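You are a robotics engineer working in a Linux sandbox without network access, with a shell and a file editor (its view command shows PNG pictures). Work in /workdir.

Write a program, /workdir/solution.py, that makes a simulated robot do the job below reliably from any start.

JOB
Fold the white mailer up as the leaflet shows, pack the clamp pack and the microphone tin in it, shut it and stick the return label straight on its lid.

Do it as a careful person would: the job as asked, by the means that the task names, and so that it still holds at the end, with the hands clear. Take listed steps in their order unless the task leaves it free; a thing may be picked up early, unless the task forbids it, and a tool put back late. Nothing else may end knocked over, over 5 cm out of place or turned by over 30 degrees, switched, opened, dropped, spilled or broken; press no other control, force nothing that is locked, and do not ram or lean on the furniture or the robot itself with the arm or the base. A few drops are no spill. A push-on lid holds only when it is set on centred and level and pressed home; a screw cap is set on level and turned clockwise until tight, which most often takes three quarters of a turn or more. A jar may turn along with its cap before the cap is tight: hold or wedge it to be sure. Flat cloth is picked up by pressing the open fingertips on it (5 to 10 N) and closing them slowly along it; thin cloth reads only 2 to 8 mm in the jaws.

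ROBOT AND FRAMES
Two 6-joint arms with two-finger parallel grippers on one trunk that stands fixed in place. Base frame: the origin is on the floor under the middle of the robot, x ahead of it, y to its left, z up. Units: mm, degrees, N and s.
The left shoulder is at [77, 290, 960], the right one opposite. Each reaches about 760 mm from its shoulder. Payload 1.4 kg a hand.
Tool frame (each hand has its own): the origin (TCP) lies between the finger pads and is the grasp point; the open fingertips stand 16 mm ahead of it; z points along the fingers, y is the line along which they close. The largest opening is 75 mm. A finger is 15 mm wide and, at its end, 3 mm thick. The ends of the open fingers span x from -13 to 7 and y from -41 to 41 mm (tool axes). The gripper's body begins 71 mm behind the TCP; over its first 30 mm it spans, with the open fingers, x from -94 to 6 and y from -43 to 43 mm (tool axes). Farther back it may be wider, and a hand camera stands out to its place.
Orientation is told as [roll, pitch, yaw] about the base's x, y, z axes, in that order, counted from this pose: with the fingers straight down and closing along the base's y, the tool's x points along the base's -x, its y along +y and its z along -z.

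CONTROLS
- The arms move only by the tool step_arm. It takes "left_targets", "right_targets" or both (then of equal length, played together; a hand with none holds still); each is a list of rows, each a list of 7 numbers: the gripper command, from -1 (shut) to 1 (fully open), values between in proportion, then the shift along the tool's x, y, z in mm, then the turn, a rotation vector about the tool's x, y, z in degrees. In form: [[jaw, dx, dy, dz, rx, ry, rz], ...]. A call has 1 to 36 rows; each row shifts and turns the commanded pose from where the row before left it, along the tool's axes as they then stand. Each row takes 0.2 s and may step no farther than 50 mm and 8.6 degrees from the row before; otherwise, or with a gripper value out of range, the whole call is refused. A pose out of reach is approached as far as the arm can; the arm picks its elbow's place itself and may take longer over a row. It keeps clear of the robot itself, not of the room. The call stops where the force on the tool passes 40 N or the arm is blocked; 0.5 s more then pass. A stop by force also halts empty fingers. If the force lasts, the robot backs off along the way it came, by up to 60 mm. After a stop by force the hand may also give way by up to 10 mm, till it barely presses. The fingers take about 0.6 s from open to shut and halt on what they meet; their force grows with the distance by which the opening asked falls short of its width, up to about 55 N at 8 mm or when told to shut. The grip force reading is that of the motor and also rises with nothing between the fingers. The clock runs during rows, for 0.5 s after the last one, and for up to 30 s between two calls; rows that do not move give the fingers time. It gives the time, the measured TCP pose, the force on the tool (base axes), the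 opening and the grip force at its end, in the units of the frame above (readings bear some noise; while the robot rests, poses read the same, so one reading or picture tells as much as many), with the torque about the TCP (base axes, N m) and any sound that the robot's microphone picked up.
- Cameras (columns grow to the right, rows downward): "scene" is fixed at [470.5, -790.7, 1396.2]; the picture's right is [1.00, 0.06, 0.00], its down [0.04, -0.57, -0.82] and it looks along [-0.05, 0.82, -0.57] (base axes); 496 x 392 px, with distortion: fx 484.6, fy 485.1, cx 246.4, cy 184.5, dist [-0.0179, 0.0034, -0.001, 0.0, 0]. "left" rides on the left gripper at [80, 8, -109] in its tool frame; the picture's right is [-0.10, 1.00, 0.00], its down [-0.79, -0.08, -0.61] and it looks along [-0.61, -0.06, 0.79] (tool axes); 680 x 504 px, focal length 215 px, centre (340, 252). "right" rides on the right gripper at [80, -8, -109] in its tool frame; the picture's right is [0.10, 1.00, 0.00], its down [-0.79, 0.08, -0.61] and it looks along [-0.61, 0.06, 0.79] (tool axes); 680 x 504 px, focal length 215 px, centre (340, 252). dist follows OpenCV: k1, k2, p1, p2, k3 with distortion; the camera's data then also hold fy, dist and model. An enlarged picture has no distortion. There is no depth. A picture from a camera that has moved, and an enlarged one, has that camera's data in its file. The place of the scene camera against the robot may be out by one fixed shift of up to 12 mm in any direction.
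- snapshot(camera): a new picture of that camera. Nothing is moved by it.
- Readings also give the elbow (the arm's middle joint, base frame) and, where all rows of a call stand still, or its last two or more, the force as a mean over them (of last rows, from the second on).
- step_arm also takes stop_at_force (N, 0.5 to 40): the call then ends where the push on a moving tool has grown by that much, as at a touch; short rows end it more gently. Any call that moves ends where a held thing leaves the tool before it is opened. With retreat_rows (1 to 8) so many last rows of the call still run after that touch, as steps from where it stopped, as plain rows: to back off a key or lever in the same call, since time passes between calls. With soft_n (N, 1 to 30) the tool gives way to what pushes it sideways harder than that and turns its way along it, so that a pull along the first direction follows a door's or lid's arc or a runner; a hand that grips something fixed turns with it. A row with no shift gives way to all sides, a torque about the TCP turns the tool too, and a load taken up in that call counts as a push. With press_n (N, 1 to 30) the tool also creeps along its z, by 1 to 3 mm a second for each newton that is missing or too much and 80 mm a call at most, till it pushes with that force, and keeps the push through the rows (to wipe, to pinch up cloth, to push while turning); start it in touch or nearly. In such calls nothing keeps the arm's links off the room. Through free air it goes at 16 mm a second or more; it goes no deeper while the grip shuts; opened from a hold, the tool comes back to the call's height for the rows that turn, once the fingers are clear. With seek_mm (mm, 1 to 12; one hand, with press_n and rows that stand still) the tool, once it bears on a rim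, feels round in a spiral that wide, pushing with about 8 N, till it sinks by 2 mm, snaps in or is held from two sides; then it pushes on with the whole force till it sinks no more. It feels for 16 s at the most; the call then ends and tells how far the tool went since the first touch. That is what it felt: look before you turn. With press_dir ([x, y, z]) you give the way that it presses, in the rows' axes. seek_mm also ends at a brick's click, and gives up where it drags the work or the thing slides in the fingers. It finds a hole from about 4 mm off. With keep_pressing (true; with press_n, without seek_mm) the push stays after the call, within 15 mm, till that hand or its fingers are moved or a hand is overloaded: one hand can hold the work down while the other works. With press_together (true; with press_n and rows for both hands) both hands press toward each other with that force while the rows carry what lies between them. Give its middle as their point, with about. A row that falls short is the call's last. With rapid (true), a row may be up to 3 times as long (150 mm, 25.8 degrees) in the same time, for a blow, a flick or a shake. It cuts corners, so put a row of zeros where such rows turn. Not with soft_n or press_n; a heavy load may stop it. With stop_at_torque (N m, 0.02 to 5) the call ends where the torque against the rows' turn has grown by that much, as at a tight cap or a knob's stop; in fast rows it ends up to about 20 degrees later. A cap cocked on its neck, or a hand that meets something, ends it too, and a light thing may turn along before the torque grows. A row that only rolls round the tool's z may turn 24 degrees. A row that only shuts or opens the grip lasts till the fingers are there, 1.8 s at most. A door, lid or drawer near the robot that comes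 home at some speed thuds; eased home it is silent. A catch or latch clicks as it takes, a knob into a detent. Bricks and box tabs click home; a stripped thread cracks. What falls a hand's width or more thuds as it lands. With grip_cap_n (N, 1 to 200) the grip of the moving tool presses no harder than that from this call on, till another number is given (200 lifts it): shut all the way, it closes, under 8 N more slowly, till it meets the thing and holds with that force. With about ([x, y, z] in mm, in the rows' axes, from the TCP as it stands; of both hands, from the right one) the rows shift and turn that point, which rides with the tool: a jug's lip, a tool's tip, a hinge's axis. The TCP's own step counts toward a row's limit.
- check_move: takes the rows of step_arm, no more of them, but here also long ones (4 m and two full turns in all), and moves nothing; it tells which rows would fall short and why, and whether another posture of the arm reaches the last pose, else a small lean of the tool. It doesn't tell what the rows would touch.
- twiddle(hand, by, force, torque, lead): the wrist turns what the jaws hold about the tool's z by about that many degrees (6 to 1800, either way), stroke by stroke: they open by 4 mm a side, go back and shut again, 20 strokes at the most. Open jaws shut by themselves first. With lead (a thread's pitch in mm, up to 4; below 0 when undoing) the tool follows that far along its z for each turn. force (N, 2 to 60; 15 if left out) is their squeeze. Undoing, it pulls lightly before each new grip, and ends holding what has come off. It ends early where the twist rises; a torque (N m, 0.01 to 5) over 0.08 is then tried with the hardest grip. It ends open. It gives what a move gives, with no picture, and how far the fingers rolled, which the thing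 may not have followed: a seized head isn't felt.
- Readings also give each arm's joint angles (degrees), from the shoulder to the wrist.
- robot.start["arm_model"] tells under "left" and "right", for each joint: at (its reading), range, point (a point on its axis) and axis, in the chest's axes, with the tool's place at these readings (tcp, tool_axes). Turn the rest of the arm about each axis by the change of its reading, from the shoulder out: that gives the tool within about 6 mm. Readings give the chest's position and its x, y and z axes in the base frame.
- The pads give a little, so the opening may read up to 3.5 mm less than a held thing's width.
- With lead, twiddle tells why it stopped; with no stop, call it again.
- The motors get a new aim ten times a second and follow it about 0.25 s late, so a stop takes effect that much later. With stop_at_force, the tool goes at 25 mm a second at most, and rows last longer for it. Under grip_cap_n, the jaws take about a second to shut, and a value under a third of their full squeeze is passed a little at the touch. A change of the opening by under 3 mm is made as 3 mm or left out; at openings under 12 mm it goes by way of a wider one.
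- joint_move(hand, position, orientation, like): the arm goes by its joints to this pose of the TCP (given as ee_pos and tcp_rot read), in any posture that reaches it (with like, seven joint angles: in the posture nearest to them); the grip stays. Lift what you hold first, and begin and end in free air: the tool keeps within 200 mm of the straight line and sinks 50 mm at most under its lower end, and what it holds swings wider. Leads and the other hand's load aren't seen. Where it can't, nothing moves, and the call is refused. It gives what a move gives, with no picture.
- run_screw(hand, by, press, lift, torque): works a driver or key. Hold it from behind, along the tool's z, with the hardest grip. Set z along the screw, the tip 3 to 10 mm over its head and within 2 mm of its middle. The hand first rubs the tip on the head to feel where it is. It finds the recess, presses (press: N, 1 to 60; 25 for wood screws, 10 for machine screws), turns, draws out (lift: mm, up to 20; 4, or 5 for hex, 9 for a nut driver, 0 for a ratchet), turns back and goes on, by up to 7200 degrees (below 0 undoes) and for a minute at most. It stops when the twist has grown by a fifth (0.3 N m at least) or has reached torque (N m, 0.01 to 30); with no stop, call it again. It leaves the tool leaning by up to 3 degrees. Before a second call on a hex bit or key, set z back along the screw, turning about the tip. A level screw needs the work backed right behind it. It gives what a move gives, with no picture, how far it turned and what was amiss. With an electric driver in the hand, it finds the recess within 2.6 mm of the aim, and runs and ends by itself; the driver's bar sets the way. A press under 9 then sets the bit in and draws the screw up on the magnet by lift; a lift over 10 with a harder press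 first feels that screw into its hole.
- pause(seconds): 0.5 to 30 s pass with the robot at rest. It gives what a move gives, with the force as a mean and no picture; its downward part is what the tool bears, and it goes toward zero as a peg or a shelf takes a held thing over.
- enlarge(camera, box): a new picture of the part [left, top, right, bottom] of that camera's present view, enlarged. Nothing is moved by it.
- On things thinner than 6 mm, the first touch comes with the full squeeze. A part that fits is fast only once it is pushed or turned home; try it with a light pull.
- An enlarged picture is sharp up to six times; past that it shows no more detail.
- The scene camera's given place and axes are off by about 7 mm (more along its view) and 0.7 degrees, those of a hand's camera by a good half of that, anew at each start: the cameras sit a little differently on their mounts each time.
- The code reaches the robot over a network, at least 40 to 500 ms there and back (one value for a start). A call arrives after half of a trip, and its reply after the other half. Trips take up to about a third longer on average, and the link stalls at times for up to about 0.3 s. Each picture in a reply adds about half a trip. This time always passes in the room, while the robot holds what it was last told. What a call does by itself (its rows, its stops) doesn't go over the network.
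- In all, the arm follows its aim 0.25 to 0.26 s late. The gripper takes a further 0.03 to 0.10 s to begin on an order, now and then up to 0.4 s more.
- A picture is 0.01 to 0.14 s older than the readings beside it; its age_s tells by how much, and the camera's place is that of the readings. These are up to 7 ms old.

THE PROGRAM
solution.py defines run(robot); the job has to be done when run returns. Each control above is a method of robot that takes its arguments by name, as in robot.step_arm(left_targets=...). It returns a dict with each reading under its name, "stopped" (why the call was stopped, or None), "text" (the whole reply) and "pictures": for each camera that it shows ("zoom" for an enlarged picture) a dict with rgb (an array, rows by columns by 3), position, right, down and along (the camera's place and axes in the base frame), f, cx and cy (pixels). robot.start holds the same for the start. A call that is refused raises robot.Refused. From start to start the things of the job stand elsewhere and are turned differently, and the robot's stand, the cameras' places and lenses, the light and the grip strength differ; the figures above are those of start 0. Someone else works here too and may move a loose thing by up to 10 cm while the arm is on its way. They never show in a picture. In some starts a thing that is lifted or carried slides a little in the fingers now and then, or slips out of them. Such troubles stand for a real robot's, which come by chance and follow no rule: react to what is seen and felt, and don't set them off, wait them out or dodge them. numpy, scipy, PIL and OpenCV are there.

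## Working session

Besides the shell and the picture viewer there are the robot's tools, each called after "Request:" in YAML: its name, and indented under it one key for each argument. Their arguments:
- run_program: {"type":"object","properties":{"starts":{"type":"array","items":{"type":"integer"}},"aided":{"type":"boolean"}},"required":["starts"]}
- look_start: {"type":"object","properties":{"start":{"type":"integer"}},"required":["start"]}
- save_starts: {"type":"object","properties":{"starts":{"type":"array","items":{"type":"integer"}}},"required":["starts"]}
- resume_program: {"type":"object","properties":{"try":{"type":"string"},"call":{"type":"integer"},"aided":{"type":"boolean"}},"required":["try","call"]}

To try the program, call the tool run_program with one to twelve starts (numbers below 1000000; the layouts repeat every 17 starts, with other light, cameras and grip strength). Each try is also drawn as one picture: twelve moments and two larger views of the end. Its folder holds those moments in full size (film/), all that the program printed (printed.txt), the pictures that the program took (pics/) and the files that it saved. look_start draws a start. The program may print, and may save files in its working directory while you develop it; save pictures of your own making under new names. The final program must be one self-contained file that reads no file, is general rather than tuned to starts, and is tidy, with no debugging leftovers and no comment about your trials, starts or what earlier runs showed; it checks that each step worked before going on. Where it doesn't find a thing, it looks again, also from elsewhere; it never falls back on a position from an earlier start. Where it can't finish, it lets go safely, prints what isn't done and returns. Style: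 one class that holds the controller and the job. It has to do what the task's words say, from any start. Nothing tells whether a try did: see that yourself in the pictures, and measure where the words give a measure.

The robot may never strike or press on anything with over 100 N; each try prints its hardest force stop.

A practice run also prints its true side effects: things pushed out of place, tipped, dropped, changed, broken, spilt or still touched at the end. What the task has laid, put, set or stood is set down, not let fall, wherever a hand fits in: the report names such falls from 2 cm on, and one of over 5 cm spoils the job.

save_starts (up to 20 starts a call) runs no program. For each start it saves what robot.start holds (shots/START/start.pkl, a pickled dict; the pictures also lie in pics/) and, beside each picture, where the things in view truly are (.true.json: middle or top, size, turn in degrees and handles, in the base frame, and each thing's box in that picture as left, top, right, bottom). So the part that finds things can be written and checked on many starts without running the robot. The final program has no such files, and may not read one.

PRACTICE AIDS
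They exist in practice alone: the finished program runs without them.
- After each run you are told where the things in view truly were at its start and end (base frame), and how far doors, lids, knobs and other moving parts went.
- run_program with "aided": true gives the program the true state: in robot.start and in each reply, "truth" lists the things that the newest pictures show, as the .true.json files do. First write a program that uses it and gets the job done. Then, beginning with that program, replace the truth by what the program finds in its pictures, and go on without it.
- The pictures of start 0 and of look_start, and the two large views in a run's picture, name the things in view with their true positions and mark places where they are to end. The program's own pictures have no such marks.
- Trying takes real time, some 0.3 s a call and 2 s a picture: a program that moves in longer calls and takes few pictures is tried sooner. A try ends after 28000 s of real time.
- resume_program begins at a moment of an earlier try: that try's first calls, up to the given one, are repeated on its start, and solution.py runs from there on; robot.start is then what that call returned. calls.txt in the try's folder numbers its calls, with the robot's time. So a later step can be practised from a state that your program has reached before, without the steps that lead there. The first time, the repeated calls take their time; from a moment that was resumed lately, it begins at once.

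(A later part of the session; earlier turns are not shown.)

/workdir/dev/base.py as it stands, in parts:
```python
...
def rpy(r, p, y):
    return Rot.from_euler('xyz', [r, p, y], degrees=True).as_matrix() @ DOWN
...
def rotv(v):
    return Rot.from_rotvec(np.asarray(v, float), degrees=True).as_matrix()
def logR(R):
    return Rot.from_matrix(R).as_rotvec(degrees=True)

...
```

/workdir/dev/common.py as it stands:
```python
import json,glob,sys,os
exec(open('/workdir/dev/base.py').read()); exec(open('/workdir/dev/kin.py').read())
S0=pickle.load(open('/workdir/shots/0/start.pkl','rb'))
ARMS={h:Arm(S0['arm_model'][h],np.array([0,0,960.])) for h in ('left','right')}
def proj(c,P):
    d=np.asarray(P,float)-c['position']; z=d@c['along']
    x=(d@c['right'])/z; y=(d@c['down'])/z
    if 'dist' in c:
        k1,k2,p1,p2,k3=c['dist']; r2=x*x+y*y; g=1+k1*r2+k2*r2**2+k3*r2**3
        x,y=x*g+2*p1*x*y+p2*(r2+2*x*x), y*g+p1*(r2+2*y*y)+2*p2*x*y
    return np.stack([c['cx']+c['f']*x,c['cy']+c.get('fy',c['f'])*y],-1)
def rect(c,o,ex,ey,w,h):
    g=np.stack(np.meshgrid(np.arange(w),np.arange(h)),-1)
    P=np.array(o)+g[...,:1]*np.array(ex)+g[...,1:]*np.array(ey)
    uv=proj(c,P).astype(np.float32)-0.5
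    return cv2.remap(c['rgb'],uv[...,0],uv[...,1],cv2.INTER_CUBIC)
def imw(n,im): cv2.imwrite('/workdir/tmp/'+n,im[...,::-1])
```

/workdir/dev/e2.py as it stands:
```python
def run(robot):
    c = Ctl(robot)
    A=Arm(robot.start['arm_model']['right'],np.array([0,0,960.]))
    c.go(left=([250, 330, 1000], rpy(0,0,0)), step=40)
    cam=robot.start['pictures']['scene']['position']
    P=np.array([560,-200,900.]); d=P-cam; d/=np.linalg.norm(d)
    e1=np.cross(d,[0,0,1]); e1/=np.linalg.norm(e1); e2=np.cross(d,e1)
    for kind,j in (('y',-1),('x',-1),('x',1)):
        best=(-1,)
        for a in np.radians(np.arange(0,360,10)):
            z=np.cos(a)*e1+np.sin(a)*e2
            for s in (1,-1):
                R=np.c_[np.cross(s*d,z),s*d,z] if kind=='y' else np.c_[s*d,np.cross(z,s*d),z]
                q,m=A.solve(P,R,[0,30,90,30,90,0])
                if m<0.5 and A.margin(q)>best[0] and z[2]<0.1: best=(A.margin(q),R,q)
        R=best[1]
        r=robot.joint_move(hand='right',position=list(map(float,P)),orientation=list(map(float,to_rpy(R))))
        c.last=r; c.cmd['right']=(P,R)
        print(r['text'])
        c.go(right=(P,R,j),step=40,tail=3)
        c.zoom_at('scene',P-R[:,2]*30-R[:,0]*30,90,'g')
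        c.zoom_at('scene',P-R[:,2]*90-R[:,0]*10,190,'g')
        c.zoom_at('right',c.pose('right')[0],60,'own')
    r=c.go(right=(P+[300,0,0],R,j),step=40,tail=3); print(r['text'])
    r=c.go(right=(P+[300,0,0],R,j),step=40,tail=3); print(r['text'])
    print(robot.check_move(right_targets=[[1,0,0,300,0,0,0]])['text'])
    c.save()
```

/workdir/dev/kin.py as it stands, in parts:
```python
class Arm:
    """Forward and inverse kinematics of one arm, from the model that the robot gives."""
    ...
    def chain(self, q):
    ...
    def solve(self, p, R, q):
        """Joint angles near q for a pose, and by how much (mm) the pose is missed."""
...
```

```bash
cd /workdir; cat > dev/flat.py <<'E'
HALF_OUTLINE = [(260.3, 0), (260.3, 46), (258.8, 53.5), (254, 61.2), (246.5, 66.1), (239, 67.6), (210, 67.6), (209.5, 73.1),
                (202.5, 73.2), (185.5, 120.4), (154.2, 120.4), (141.4, 112.6), (130.8, 104.6), (122.1, 96.1), (116, 87.3),
                (113, 80.2), (107, 81.3), (105.6, 102.7), (91.3, 127.6), (59.2, 127.7), (55, 123.6), (53.3, 123.6), (53.3, 141.4),
                (49.1, 141.8), (45.9, 202.5), (10.3, 202.5), (7.8, 205.6), (-7.8, 205.6), (-10.3, 202.5), (-45.9, 202.5),
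                (-49.1, 141.8), (-53.3, 141.4), (-53.3, 123.6), (-55, 123.6), (-59.2, 127.7), (-91.3, 127.6), (-105.6, 102.7),
                (-107, 81.3), (-109, 80.8), (-109, 11), (-103.4, 9.4), (-99.4, 5.4), (-98, 0)]
OUTLINE = np.array(HALF_OUTLINE + [(u, -v) for u, v in HALF_OUTLINE[-2:0:-1]])

def outline_samples(step=6.0):
    P, N, E = [], [], []
    for k,(a, b) in enumerate(zip(OUTLINE, np.roll(OUTLINE, -1, 0))):
        L = np.linalg.norm(b - a)
        if L < 7: continue
        t = (b - a) / L
        n = max(1, int((L - 4) / step))
        for s in (np.arange(n) + 0.5) / n * (L - 4) + 2:
            P.append(a + t * s); N.append([t[1], -t[0]]); E.append(k)
    return np.array(P), np.array(N), np.array(E)

def cam_R(c):
    return Rot.from_matrix(np.c_[c['right'], c['down'], c['along']]).as_matrix()

def sample(img, uv):
    uv = (uv - 0.5).astype(np.float32)
    return cv2.remap(img, uv[..., 0], uv[..., 1], cv2.INTER_LINEAR, borderMode=cv2.BORDER_CONSTANT, borderValue=np.nan)

def fit_flat(pic, R, t, ranges=(30, 20, 12, 6, 4, 3, 3), thick=3.0):
    """R,t: box -> camera; z=0 is the card's top."""
    rgb = pic['rgb'].astype(np.float32)
    blue = cv2.GaussianBlur(rgb[..., 2], (0, 0), 0.7)
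    red = cv2.GaussianBlur(rgb[..., 0], (0, 0), 0.7)
    P2, N2, E = outline_samples()
    f, c0 = pic['f'], np.array([pic['cx'], pic['cy']])
    pr = lambda X: c0 + f * X[:, :2] / X[:, 2:]
    for rg in ranges:
        eye = -R.T @ t
        facing = ((eye[:2] - P2) * N2).sum(1) > 0
        P = np.c_[P2, np.where(facing, -thick, 0.0)]
        X = P @ R.T + t
        T = np.c_[-N2[:, 1], N2[:, 0], 0 * N2[:, 0]] @ R.T
        uv = pr(X); tg = pr(X + T) - uv; tg /= np.linalg.norm(tg, axis=1)[:, None]
        n = np.c_[tg[:, 1], -tg[:, 0]]
        n *= np.sign(((pr(X + np.c_[N2, 0 * N2[:, 0]] @ R.T) - uv) * n).sum(1))[:, None]
        s = np.arange(-rg - 3, rg + 3.01, 0.5)
        g = uv[:, None] + s[None, :, None] * n[:, None]
        B, Rd = sample(blue, g), sample(red, g)
        d = B[:, 4:-8] - B[:, 8:-4]
        inside, outside = B[:, :-12], B[:, 12:]
        ok = (outside < 0.5 * inside) & (outside < 0.62 * Rd[:, 12:]) & (inside > 0.55 * Rd[:, :-12]) & (inside > 50)
        d = np.where(ok & np.isfinite(d), d, 0)
        k = (d * np.exp(-0.5 * (s[6:-6] / rg) ** 2)).argmax(1); i = np.arange(len(k))
        good = (d[i, k] > 15) & (X[:, 2] > 20) & (k > 0) & (k < d.shape[1] - 1)
        k = np.clip(k, 1, d.shape[1] - 2)
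        dd = np.nan_to_num(B[:, 4:-8] - B[:, 8:-4])
        a, b, c = dd[i, k - 1], dd[i, k], dd[i, k + 1]
        off = s[6:-6][k] + 0.5 * np.clip(0.5 * (a - c) / np.minimum(a - 2 * b + c, -1e-3), -1, 1)
        tgt = (uv + n * off[:, None])[good]; nn = n[good]; Pg = P[good]
        if good.sum() < 20: return R, t, 0, 99, None
        for it in range(6):
            X = Pg @ R.T + t
            r = ((tgt - pr(X)) * nn).sum(1)
            gX = f * np.c_[nn / X[:, 2:], -(nn * X[:, :2]).sum(1) / X[:, 2] ** 2]
            J = np.c_[np.cross(X, gX), gX]
            w = 1 / (1 + (r / max(0.5, rg / 6)) ** 2)
            H = J.T @ (J * w[:, None]) + np.diag([1e3] * 3 + [1e-2] * 3)
            dx = np.linalg.solve(H, J.T @ (w * r))
            M = Rot.from_rotvec(dx[:3]).as_matrix(); R = M @ R; t = M @ t + dx[3:]
    return R, t, int((np.abs(r) < 1).sum()), float(np.median(np.abs(r))), (Pg, tgt, nn, E[good], r)
E
cat > tmp/t.py <<'E'
exec(open('/workdir/dev/common.py').read()); exec(open('/workdir/dev/flat.py').read())
D=[]
for run in ('006_start11','006_start15'):
    L=pickle.load(open(f'runs/{run}/log.pkl','rb'))
    m=[t for t in L[0]['truth'] if t['name']=='white mailer'][0]
    Rb=rotv([0,0,m['yaw']+90]); pb=np.array(m['centre'][:2]+[743.])
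    for l in L:
        if l['tag']!='pose': continue
        c=l['pic']; h=l['cam']; Rc=cam_R(c)
        R,t,n,med,dat=fit_flat(c,Rc.T@Rb,Rc.T@(pb-c['position']))
        Rt=Rb@R.T; pt=pb-Rt@t
        dR=Rt@Rc.T; p=np.array(l['state'][h+'_ee_pos']); Rtool=rpy(*l['state'][h+'_tcp_rot'])
        tip=pt+dR@(p-c['position'])
        print(run[-2:],h[0],n,'%.2f'%med,np.array(l['state'][h+'_joint angles'])[Arm.J],'dtcp',tip-p,'drot',logR(dR),'tool',Rtool.T@logR(dR))
        D.append(dict(run=run,h=h,q=np.array(l['state'][h+'_joint angles'])[Arm.J],p=p,R=Rtool,Rc=Rc,pc=c['position'],Rt=Rt,pt=pt,n=n,med=med,dat=dat,Rbc=R,tbc=t,Rb=Rb,pb=pb))
pickle.dump(D,open('tmp/D.pkl','wb'))
E
python3 tmp/t.py
```

```text
11 l 118 0.12 [ 34.   25.2 109.   21.6  62.9   2.9] dtcp [-2.2 -4.3 -0. ] drot [-0.2 -0.7  2.9] tool [-1.3 -1.9 -2. ]
11 l 150 0.08 [ 42.8  19.9 112.4  35.9  76.   84.7] dtcp [ 1.3 -6.4 -1.8] drot [-0.1 -2.   3.1] tool [ 2.  -2.  -2.3]
11 l 125 0.14 [27.9 34.7 91.6 57.2 78.9 82.9] dtcp [ 1.7 -4.7 -3.1] drot [ 0.5 -2.5  2.6] tool [ 2.3 -1.7 -2.3]
11 l 145 0.14 [ 52.3  21.8 109.9  27.8 103.   80.9] dtcp [ 0.5 -7.   0.2] drot [-1.7 -2.1  2.8] tool [ 1.7 -1.9 -3. ]
11 l 134 0.15 [45.6 25.2 97.5 41.5 89.5 46.3] dtcp [-1.9 -8.3 -1.5] drot [-0.9 -2.1  2.8] tool [ 0.5 -2.6 -2.4]
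11 l 150 0.14 [ 48.3  19.  109.   52.3 104.   61.1] dtcp [-0.5 -7.3 -3.5] drot [-1.2 -3.   2.8] tool [ 1.2 -2.3 -3.4]
11 l 111 0.06 [ 67.1  16.2 116.4  15.8 112.5  -2.6] dtcp [-4.  -5.6 -1.5] drot [-2.4 -0.9  2.4] tool [-1.3 -1.5 -2.9]
11 l 95 0.08 [ 67.3  20.  115.8  14.1 105.6 -37.8] dtcp [-4.  -3.5 -1. ] drot [-1.9 -0.6  2.6] tool [-1.7 -0.3 -2.8]
11 l 146 0.11 [ 60.1  32.7  90.2  63.7 112.8   7.3] dtcp [-5.3 -7.1 -6. ] drot [-2.2 -3.   2.2] tool [-0.9 -2.3 -3.5]
11 l 132 0.18 [ 28.1  28.9 110.   24.4  61.4  71.7] dtcp [-0.4 -6.3 -0.3] drot [ 0.4 -1.2  2.7] tool [ 1.3 -2.1 -1.6]
11 l 154 0.13 [ 37.1   8.4 127.9  15.6  77.7 -54.4] dtcp [-3.2  0.1 -0. ] drot [-1.2 -0.8  2.8] tool [-2.1 -0.3 -2.3]
11 l 102 0.09 [ 46.7  41.6  70.1  59.7  73.3 -38.9] dtcp [-2.9 -2.3 -2.7] drot [-0.1 -1.4  2.8] tool [-2.1 -0.5 -2.3]
11 l 95 0.14 [ 43.   48.4  69.4  61.6  65.6 -23.4] dtcp [-5.8 -4.4 -4. ] drot [ 0.3 -1.7  2.6] tool [-2.1 -1.3 -1.9]
11 l 137 0.09 [ 59.6  12.8 127.3  18.9 103.6  -9. ] dtcp [-4.2 -4.2 -1.8] drot [-2.  -1.4  2.7] tool [-1.4 -1.6 -3. ]
11 l 140 0.09 [ 43.9  18.6 107.4  35.9  83.4 -57. ] dtcp [-4.  -2.2 -0.6] drot [-0.9 -1.2  2.7] tool [-2.  -0.1 -2.3]
11 l 95 0.15 [34.4 53.  67.3 60.8 69.1 40.5] dtcp [-2.2 -6.9 -4. ] drot [ 0.5 -2.   2.6] tool [ 0.3 -2.7 -1.9]
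11 l 111 0.10 [ 49.6  30.9 100.6  26.2  85.5  -8.5] dtcp [-2.9 -4.6 -1.8] drot [-1.  -1.1  2.9] tool [-1.5 -1.5 -2.5]
11 l 145 0.10 [ 41.1  18.6 108.8  40.   83.7 -25.7] dtcp [-4.3 -3.4 -1.6] drot [-0.8 -1.6  2.7] tool [-1.8 -1.4 -2.4]
11 r 111 0.08 [ 61.1  31.4 100.2  43.9  99.6  -9.5] dtcp [-0.2 -4.1  0.6] drot [ 0.2  0.5 -0.9] tool [-0.5  0.1  1. ]
11 r 153 0.12 [ 35.3  11.4 119.6  28.9  77.9 -80.1] dtcp [ 0.8 -4.1  3.2] drot [ 0.9  0.  -0.4] tool [ 0.5 -0.6  0.5]
11 r 119 0.16 [ 36.7  33.5 100.6  44.3  90.8  67.1] dtcp [-2.  -1.9  3.3] drot [ 0.9  0.5 -0.6] tool [-0.5  0.9  0.6]
11 r 123 0.09 [ 24.9  17.9 126.5  23.4  73.2  57.1] dtcp [-2.3 -3.1  4.3] drot [ 0.8  0.4 -0.4] tool [-0.6  0.6  0.5]
11 r 125 0.09 [ 38.5  46.4  73.9  63.9  72.6 -49.6] dtcp [ 4.2 -3.8  1.8] drot [ 0.4 -0.1 -1.1] tool [ 0.3 -0.7  0.9]
11 r 95 0.10 [ 50.3  17.3 123.1  30.7  73.2 -94. ] dtcp [ 3.1 -2.7  2.7] drot [ 0.4  0.2 -0.8] tool [ 0.5 -0.2  0.8]
11 r 138 0.17 [ 52.2  18.2 117.5  36.5 101.  -76.8] dtcp [ 1.2 -2.2  1.8] drot [ 0.9  0.2 -0.8] tool [ 0.3 -0.7  1. ]
11 r 161 0.17 [ 40.5  -3.5 134.7  27.   96.8  22.7] dtcp [-4.8 -3.1  2. ] drot [ 0.8  0.3 -0.2] tool [-0.7  0.1  0.5]
11 r 143 0.19 [32.5 52.  72.  68.8 72.5 26.2] dtcp [ 2.3 -2.4  2.2] drot [ 0.6  0.1 -0.7] tool [-0.8 -0.   0.5]
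11 r 124 0.09 [ 43.2  19.6 108.8  21.8  85.3 -23.8] dtcp [ 0.1 -5.7  2.1] drot [ 0.3  0.5 -0.4] tool [-0.3 -0.   0.6]
11 r 120 0.11 [ 60.7  11.3 127.   13.   98.  -17.8] dtcp [-0.4 -5.5  0.9] drot [ 0.2  0.6 -0.2] tool [-0.4  0.1  0.5]
11 r 122 0.10 [ 36.    9.  128.5  13.2  99.8  46.2] dtcp [-4.8 -1.6  2.5] drot [ 0.7  0.6 -0. ] tool [-0.5  0.7  0.5]
11 r 135 0.15 [ 37.1   2.5 133.3  28.9  75.4 -25.2] dtcp [ 0.2 -4.7  3. ] drot [ 0.3  0.1 -0.9] tool [ 0.1 -0.4  0.8]
11 r 96 0.11 [ 62.2  24.7 100.9  56.   86.2 -84.9] dtcp [ 2.  -1.1  0.7] drot [ 0.5  0.1 -1.1] tool [ 0.4 -0.4  1. ]
11 r 88 0.10 [ 63.8  20.3 121.6  26.1  89.4 -84.6] dtcp [ 1.6 -2.5  1.1] drot [ 0.3  0.4 -0.7] tool [ 0.1 -0.3  0.8]
11 r 94 0.09 [ 35.1  34.7 106.5  14.5  62.3  25.3] dtcp [-1.2 -6.   2.1] drot [0.2 0.6 0.1] tool [-0.4  0.4  0.3]
11 r 116 0.17 [ 39.8  24.2 116.1  26.3 109.3  81. ] dtcp [-2.9 -2.   2. ] drot [ 1.3  0.8 -0.5] tool [-0.2  1.3  0.9]
11 r 107 0.08 [ 41.4  13.7 141.9  -4.9  75.5 -79. ] dtcp [ 0.8 -4.3  3.3] drot [ 0.6  0.1 -0.2] tool [ 0.3 -0.5  0.3]
15 l 120 0.09 [38.  32.4 97.8 24.7 63.3  4. ] dtcp [-2.2  7.9 -0.1] drot [ 0.  -0.9  0.2] tool [-0.6 -0.6  0.4]
15 l 152 0.09 [ 46.6  27.9 100.9  39.1  76.3  86.1] dtcp [-7.3  0.4  2.5] drot [-0.2 -1.5  0.2] tool [ 1.1 -1.1  0.3]
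15 l 128 0.16 [32.5 42.5 78.1 62.9 78.9 83.7] dtcp [-5.9 -3.3  4.3] drot [-0.3 -1.8  0. ] tool [ 1.6 -0.8  0.3]
15 l 151 0.17 [ 54.8  30.   97.6  32.  102.9  80.9] dtcp [-10.3   0.    0.4] drot [-0.7 -1.3 -0. ] tool [ 1.2 -0.8 -0. ]
15 l 148 0.11 [48.8 33.7 83.9 46.3 89.8 46.6] dtcp [-8.8  1.8  1.2] drot [-0.4 -1.3 -0.1] tool [ 0.4 -1.2  0.3]
15 l 149 0.15 [ 51.8  27.1  97.9  55.3 104.   60.7] dtcp [-8.   0.2  1.5] drot [-0.7 -1.5  0.1] tool [ 0.9 -1.3 -0.5]
15 l 117 0.08 [ 68.1  24.7 104.8  18.7 111.8  -3.5] dtcp [-3.9  6.4  0.5] drot [-0.4 -0.7 -0. ] tool [-0.4 -0.6  0.1]
15 l 98 0.06 [ 68.1  28.2 103.6  17.3 105.2 -38.7] dtcp [0.4 5.1 3.5] drot [-0.1 -0.6  0. ] tool [-0.6  0.   0.2]
15 l 145 0.09 [ 62.5  41.1  76.2  68.5 112.8   6.3] dtcp [-4.7  1.3  2.4] drot [-1.  -1.2 -0.1] tool [-0.5 -1.4 -0.5]
15 l 139 0.19 [32.6 35.8 99.1 27.7 61.8 73.2] dtcp [-8.9  0.7  3. ] drot [-0.  -1.3 -0. ] tool [ 0.6 -0.9  0.7]
15 l 166 0.13 [ 41.2  15.6 119.1  17.1  77.5 -54.5] dtcp [2.7 8.  3.6] drot [-0.2 -0.9  0.2] tool [-0.9 -0.1  0.3]
15 l 108 0.10 [ 49.5  55.4  45.3  70.8  73.2 -38.5] dtcp [3.7 5.6 0.6] drot [ 0.2 -1.   0. ] tool [-1.   0.2  0.3]
15 l 97 0.11 [ 46.1  61.1  45.9  72.3  65.5 -23. ] dtcp [-0.   5.5 -1.4] drot [-0.  -1.3 -0.2] tool [-1.2 -0.3  0.5]
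15 l 139 0.09 [ 61.6  20.8 116.6  21.4 103.3  -9.7] dtcp [-2.   7.   2.8] drot [-0.5 -0.8 -0. ] tool [-0.6 -0.8 -0. ]
15 l 147 0.10 [ 47.2  26.6  95.9  39.3  83.2 -57.3] dtcp [2.3 3.7 4. ] drot [-0.1 -1.  -0.1] tool [-1.   0.1  0.4]
15 l 106 0.19 [38.3 65.8 42.8 72.2 69.  41.4] dtcp [-6.2  2.3  1.4] drot [-0.2 -1.4 -0.1] tool [ 0.2 -1.3  0.5]
15 l 124 0.11 [52.3 39.5 86.4 31.6 85.7 -8.5] dtcp [-1.   6.7  0.7] drot [-0.1 -0.8  0.1] tool [-0.7 -0.4  0.1]
15 l 151 0.10 [ 45.3  26.6  97.8  43.2  83.5 -25.5] dtcp [-0.   5.7  2.3] drot [-0.2 -1.1 -0.1] tool [-0.9 -0.6  0.3]
15 r 112 0.07 [ 55.4  25.8 109.   40.7  99.3  -9.3] dtcp [-3.   2.5  2.9] drot [ 0.5 -0.8 -0.1] tool [ 0.5 -0.7  0.2]
15 r 142 0.10 [ 28.8   8.2 123.9  27.9  78.2 -79.7] dtcp [-3.3 -1.4  5.8] drot [ 0.7 -1.6  0.1] tool [ 1.6 -0.2 -0.5]
15 r 115 0.15 [ 29.9  29.5 106.8  41.6  91.   66.6] dtcp [-1.8  0.4  4.9] drot [ 0.5 -0.9  0.3] tool [-0.9 -0.4 -0.3]
15 r 122 0.10 [ 16.6  14.4 130.8  22.5  73.5  56.8] dtcp [-2.3 -1.8  5.2] drot [ 0.  -1.3  0.2] tool [-0.8 -0.9 -0.6]
15 r 120 0.11 [ 32.4  41.4  82.5  59.9  72.5 -49.3] dtcp [ 1.1 -0.8  3.2] drot [ 0.8 -1.7 -0.2] tool [ 1.5 -1.  -0.4]
15 r 93 0.10 [ 43.7  12.  129.8  29.2  72.9 -94.1] dtcp [-1.   0.5  5.3] drot [ 0.8 -1.3 -0.1] tool [ 1.4  0.4 -0.4]
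15 r 136 0.15 [ 45.7  14.8 122.5  34.7 101.1 -76. ] dtcp [-3.7  1.3  4.2] drot [ 1.  -0.9  0.1] tool [ 1.3 -0.4  0.2]
15 r 164 0.19 [ 32.   -7.9 138.5  27.2  97.1  23.5] dtcp [-5.8  1.6  5.5] drot [ 0.2 -1.3  0.3] tool [-0.2 -1.3 -0.3]
15 r 144 0.19 [25.5 47.2 80.9 64.5 72.6 26. ] dtcp [ 1.8 -0.   1.8] drot [ 0.6 -1.5  0.3] tool [-0.5 -1.4 -0.7]
15 r 121 0.09 [ 37.6  15.1 114.6  20.3  85.4 -23.7] dtcp [-3.1 -1.3  5.4] drot [ 0.1 -1.3 -0.1] tool [ 1.1 -0.7 -0.4]
15 r 119 0.09 [ 55.4   5.1 133.8  12.4  98.4 -17. ] dtcp [-4.5  0.4  4.8] drot [ 0.3 -1.   0.2] tool [ 0.7 -0.7 -0.4]
15 r 122 0.09 [ 29.2   5.1 133.   11.7  99.9  46.2] dtcp [-5.5  1.5  6.8] drot [-0.1 -0.9  0.2] tool [-0.4 -0.8 -0.3]
15 r 139 0.19 [ 27.6  -2.3 138.   28.4  75.3 -25.3] dtcp [-2.7 -0.4  5.1] drot [ 0.2 -1.7 -0.3] tool [ 1.3 -1.1 -0.3]
15 r 94 0.11 [ 56.7  18.4 110.   52.5  85.9 -84. ] dtcp [-2.4  3.1  3.4] drot [ 1.1 -0.8 -0.1] tool [ 1.4 -0.   0. ]
15 r 143 0.15 [ 29.9  21.7 122.5  34.7  78.4  59.4] dtcp [-1.7  0.3  4.1] drot [ 0.4 -1.2  0.3] tool [-0.8 -0.8 -0.6]
15 r 82 0.10 [ 58.3  15.8 127.2  25.4  90.2 -72.2] dtcp [-4.1  2.4  4.2] drot [ 0.9 -1.   0.2] tool [ 1.3 -0.1 -0.3]
15 r 89 0.10 [ 25.8  27.7 121.4   5.1  64.8  33.9] dtcp [-2.4 -2.2  5.3] drot [-0.1 -1.5  0.3] tool [-0.1 -1.1 -1. ]
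15 r 104 0.10 [ 31.7  19.7 123.4  29.7 110.   92.2] dtcp [-2.5  0.6  5.5] drot [ 0.7 -0.3 -0.1] tool [-0.6  0.5  0.4]
```

```bash
cd /workdir; cat > tmp/t.py <<'E'
exec(open('/workdir/dev/common.py').read())
from scipy.optimize import least_squares
D=pickle.load(open('tmp/D.pkl','rb'))
def grav(A,q):
    p,R,pts,ax=A.chain(q)
    ms=[(1,(pts[1]+pts[2])/2,1.5),(2,(pts[2]+pts[3])/2,1.0),(3,pts[4],0.45),(4,pts[5],0.4),(5,p+R@[-44,0,-95],0.6)]
    return np.array([sum(ax[j]@np.cross(c-pts[j],[0,0,-9.81*m]) for k,c,m in ms if k>=j)/1000 for j in range(6)])
np.set_printoptions(precision=2)
for run in ('006_start11','006_start15'):
  for mode in (0,1):
    dd=[d for d in D if d['run']==run]
    for d in dd: d['g']=grav(ARMS[d['h']],d['q'])
    def res(x):
        out=[]
        for d in dd:
            y=x[:18] if d['h']=='left' else x[18:36]; A=ARMS[d['h']]
            p0,R0,_,_=A.chain(d['q']); p1,R1,_,_=A.chain(d['q']+y[:6]+mode*y[12:18]*d['g'])
            cp=d['R'].T@(d['pc']-d['p']); cR=d['R'].T@d['Rc']
            Rt=R1@R0.T@d['R']; pt=d['p']+p1-p0
            pc=pt+Rt@(cp+y[6:9]); Rc=Rt@rotv(y[9:12])@cR
            Rb=rotv([0,0,x[38]])@d['Rb']; pb=d['pb']+[x[36],x[37],x[39]]
            Ro=Rb@d['Rbc'].T; po=pb-Ro@d['tbc']
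            dR=Ro@Rc.T
            out.append(np.r_[po+dR@(pt-pc)-pt,3*logR(dR)])
        pri=np.r_[np.tile(np.r_[[.2]*6,[.1]*3,[1]*3,[.5]*6],2),1,1,1,1]
        return np.r_[np.ravel(out),x*pri]
    s=least_squares(res,np.zeros(40)); r=s.fun[:-40].reshape(-1,6)
    print(run,mode,'rms',r.std(0)/[1,1,1,3,3,3],'box',s.x[36:])
    for k in (0,18): print('   off',s.x[k:k+6],'cam',s.x[k+6:k+9],s.x[k+9:k+12],'comp',s.x[k+12:k+18])
print(np.mean([d['g'] for d in dd],0),np.std([d['g'] for d in dd],0))
ims=[]
for run in ('006_start11','006_start15'):
    L=pickle.load(open(f'runs/{run}/log.pkl','rb')); row=[]
    for l in L:
        if l['tag']=='tips':
            c=l['pic']; h=l['cam']; p=np.array(l['state'][h+'_ee_pos']); R=rpy(*l['state'][h+'_tcp_rot']); w=l['state'][h+'_grip_width']/2
            im=(255*(c['rgb']/255.)**0.5).astype(np.uint8)
            for s in (1,-1):
                P=np.array([[7,s*w,-55],[7,s*w,16],[7,s*(w+3),16],[7,s*(w+7),-10],[7,s*(w+23),-55]])@R.T+p
                cv2.polylines(im,[proj(c,P).astype(np.int32)],False,(0,255,0))
            row.append(cv2.resize(im,(510,378)))
    ims.append(np.hstack(row))
imw('a.jpg',np.vstack(ims))
E
python3 tmp/t.py
```

```text
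006_start11 0 rms [0.77 0.65 0.78 0.22 0.14 0.18] box [ 2.59 -0.98 -0.73 -0.17]
   off [ 0.78 -0.28  0.78 -2.28  1.47  2.58] cam [ 2.08 -1.44  1.41] [ 0.24 -0.21 -0.05] comp [ 0. -0.  0.  0. -0. -0.]
   off [-0.92  0.06  0.64 -1.04 -0.81  0.51] cam [ 0.98 -1.14 -5.61] [0.21 0.34 0.02] comp [-0. -0. -0. -0.  0. -0.]
006_start11 1 rms [0.77 0.64 0.74 0.19 0.1  0.17] box [ 2.62 -1.02 -0.75  0.03]
   off [ 0.75 -0.91  0.8  -2.18  1.37  2.53] cam [ 2.09 -1.52  3.07] [ 0.17 -0.23 -0.05] comp [ 0.    0.04 -0.02  0.46  0.8   0.  ]
   off [-0.95 -0.52  0.64 -0.87 -0.84  0.52] cam [ 1.03 -1.2  -3.96] [0.2  0.31 0.  ] comp [ 0.    0.04 -0.02  0.42  0.75  0.  ]
006_start15 0 rms [0.78 0.76 0.79 0.23 0.15 0.17] box [ 3.61  0.03  0.35 -0.13]
   off [ 0.2  -0.01  0.67 -1.64  0.89  0.31] cam [ 5.96  3.69 -5.76] [ 0.25  0.07 -0.05] comp [ 0.  0.  0. -0. -0. -0.]
   off [-0.06 -0.19  0.81 -1.84 -0.03 -0.57] cam [-0.5   1.18 -6.43] [ 0.3   0.08 -0.05] comp [ 0.  0. -0. -0.  0. -0.]
006_start15 1 rms [0.8  0.75 0.74 0.19 0.1  0.16] box [ 3.64 -0.36  0.31 -0.01]
   off [ 0.21 -0.35  0.27 -1.57  0.8   0.28] cam [ 5.95  3.71 -4.06] [ 0.17  0.05 -0.06] comp [-0.    0.02  0.05  0.49  0.84  0.  ]
   off [-0.14 -0.9   1.05 -1.62 -0.08 -0.62] cam [-0.47  1.2  -4.62] [ 0.29  0.05 -0.04] comp [-0.    0.05 -0.06  0.42  0.95  0.  ]
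[ 0.    8.28  4.76  0.52  0.04 -0.  ] [0.   2.06 0.4  0.31 0.13 0.  ]
```

View /workdir/tmp/a.jpg

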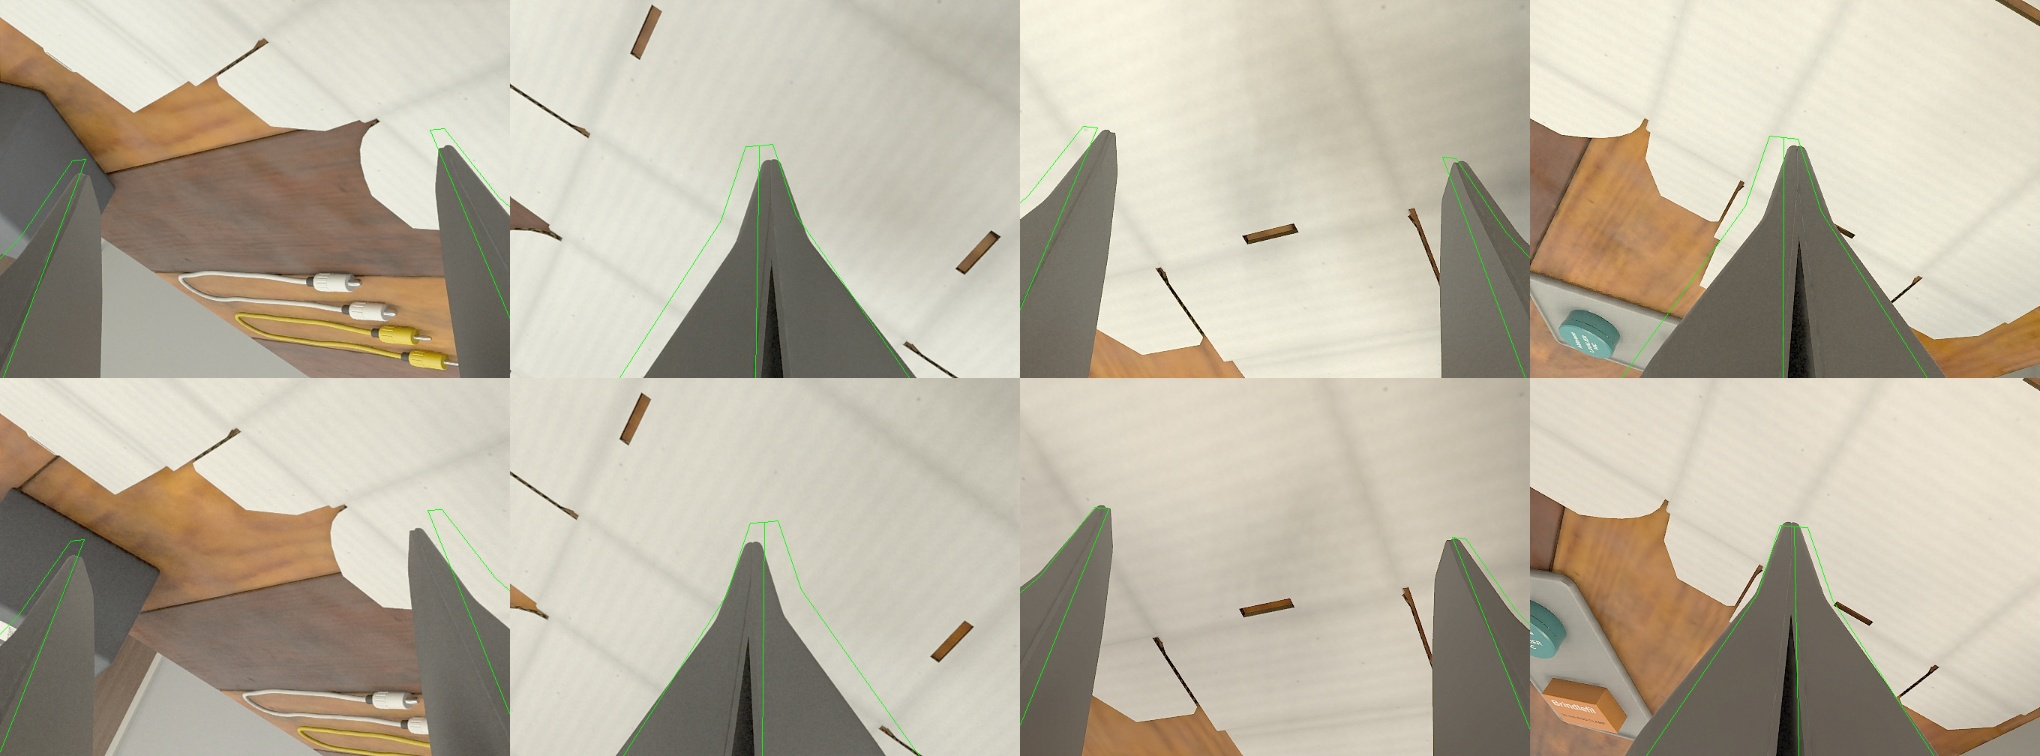

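```bash
cd /workdir; cat > tmp/t.py <<'E'
exec(open('/workdir/dev/common.py').read()); exec(open('/workdir/dev/flat.py').read())
ims=[]
for i in range(17):
    d=pickle.load(open(f'shots/{i}/start.pkl','rb')); c=d['pictures']['scene']
    im=rect(c,[900,500,741],[0,-2.5,0],[-2.5,0,0],400,340).copy()
    T={t['name']:t for cc in ('scene','left','right') for t in json.load(open(f'shots/{i}/pics/000_{cc}.true.json'))['things']}
    m=T['white mailer']; px=lambda P:np.c_[(500-P[:,1])/2.5,(900-P[:,0])/2.5].astype(np.int32)
    P=OUTLINE@rotv([0,0,m['yaw']+90])[:2,:2].T+m['centre'][:2]
    cv2.polylines(im,[px(P)],True,(0,255,0))
    t=T['return label']; P=np.array([[-30,-42],[30,-42],[30,42],[-30,42]])@rotv([0,0,t['yaw']])[:2,:2].T+t['centre'][:2]
    cv2.polylines(im,[px(P)],True,(0,255,255))
    P=np.array([[-60,-18],[60,-18],[60,100],[-60,100]])@rotv([0,0,t['yaw']])[:2,:2].T+t['centre'][:2]
    cv2.polylines(im,[px(P)],True,(0,155,255))
    for x in (200,400,600): cv2.line(im,(0,int((900-x)/2.5)),(12,int((900-x)/2.5)),(255,255,0)); cv2.putText(im,str(x),(14,int((900-x)/2.5)),0,0.4,(255,255,0))
    cv2.line(im,(200,330),(200,340),(255,255,0))
    cv2.putText(im,str(i),(10,25),0,0.8,(0,255,0),2); ims.append(im)
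ims+= [np.zeros_like(im)]*3
imw('a.jpg',np.vstack([np.hstack(ims[k:k+5]) for k in range(0,20,5)]))
E
python3 tmp/t.py
```

```text
(no output)
```

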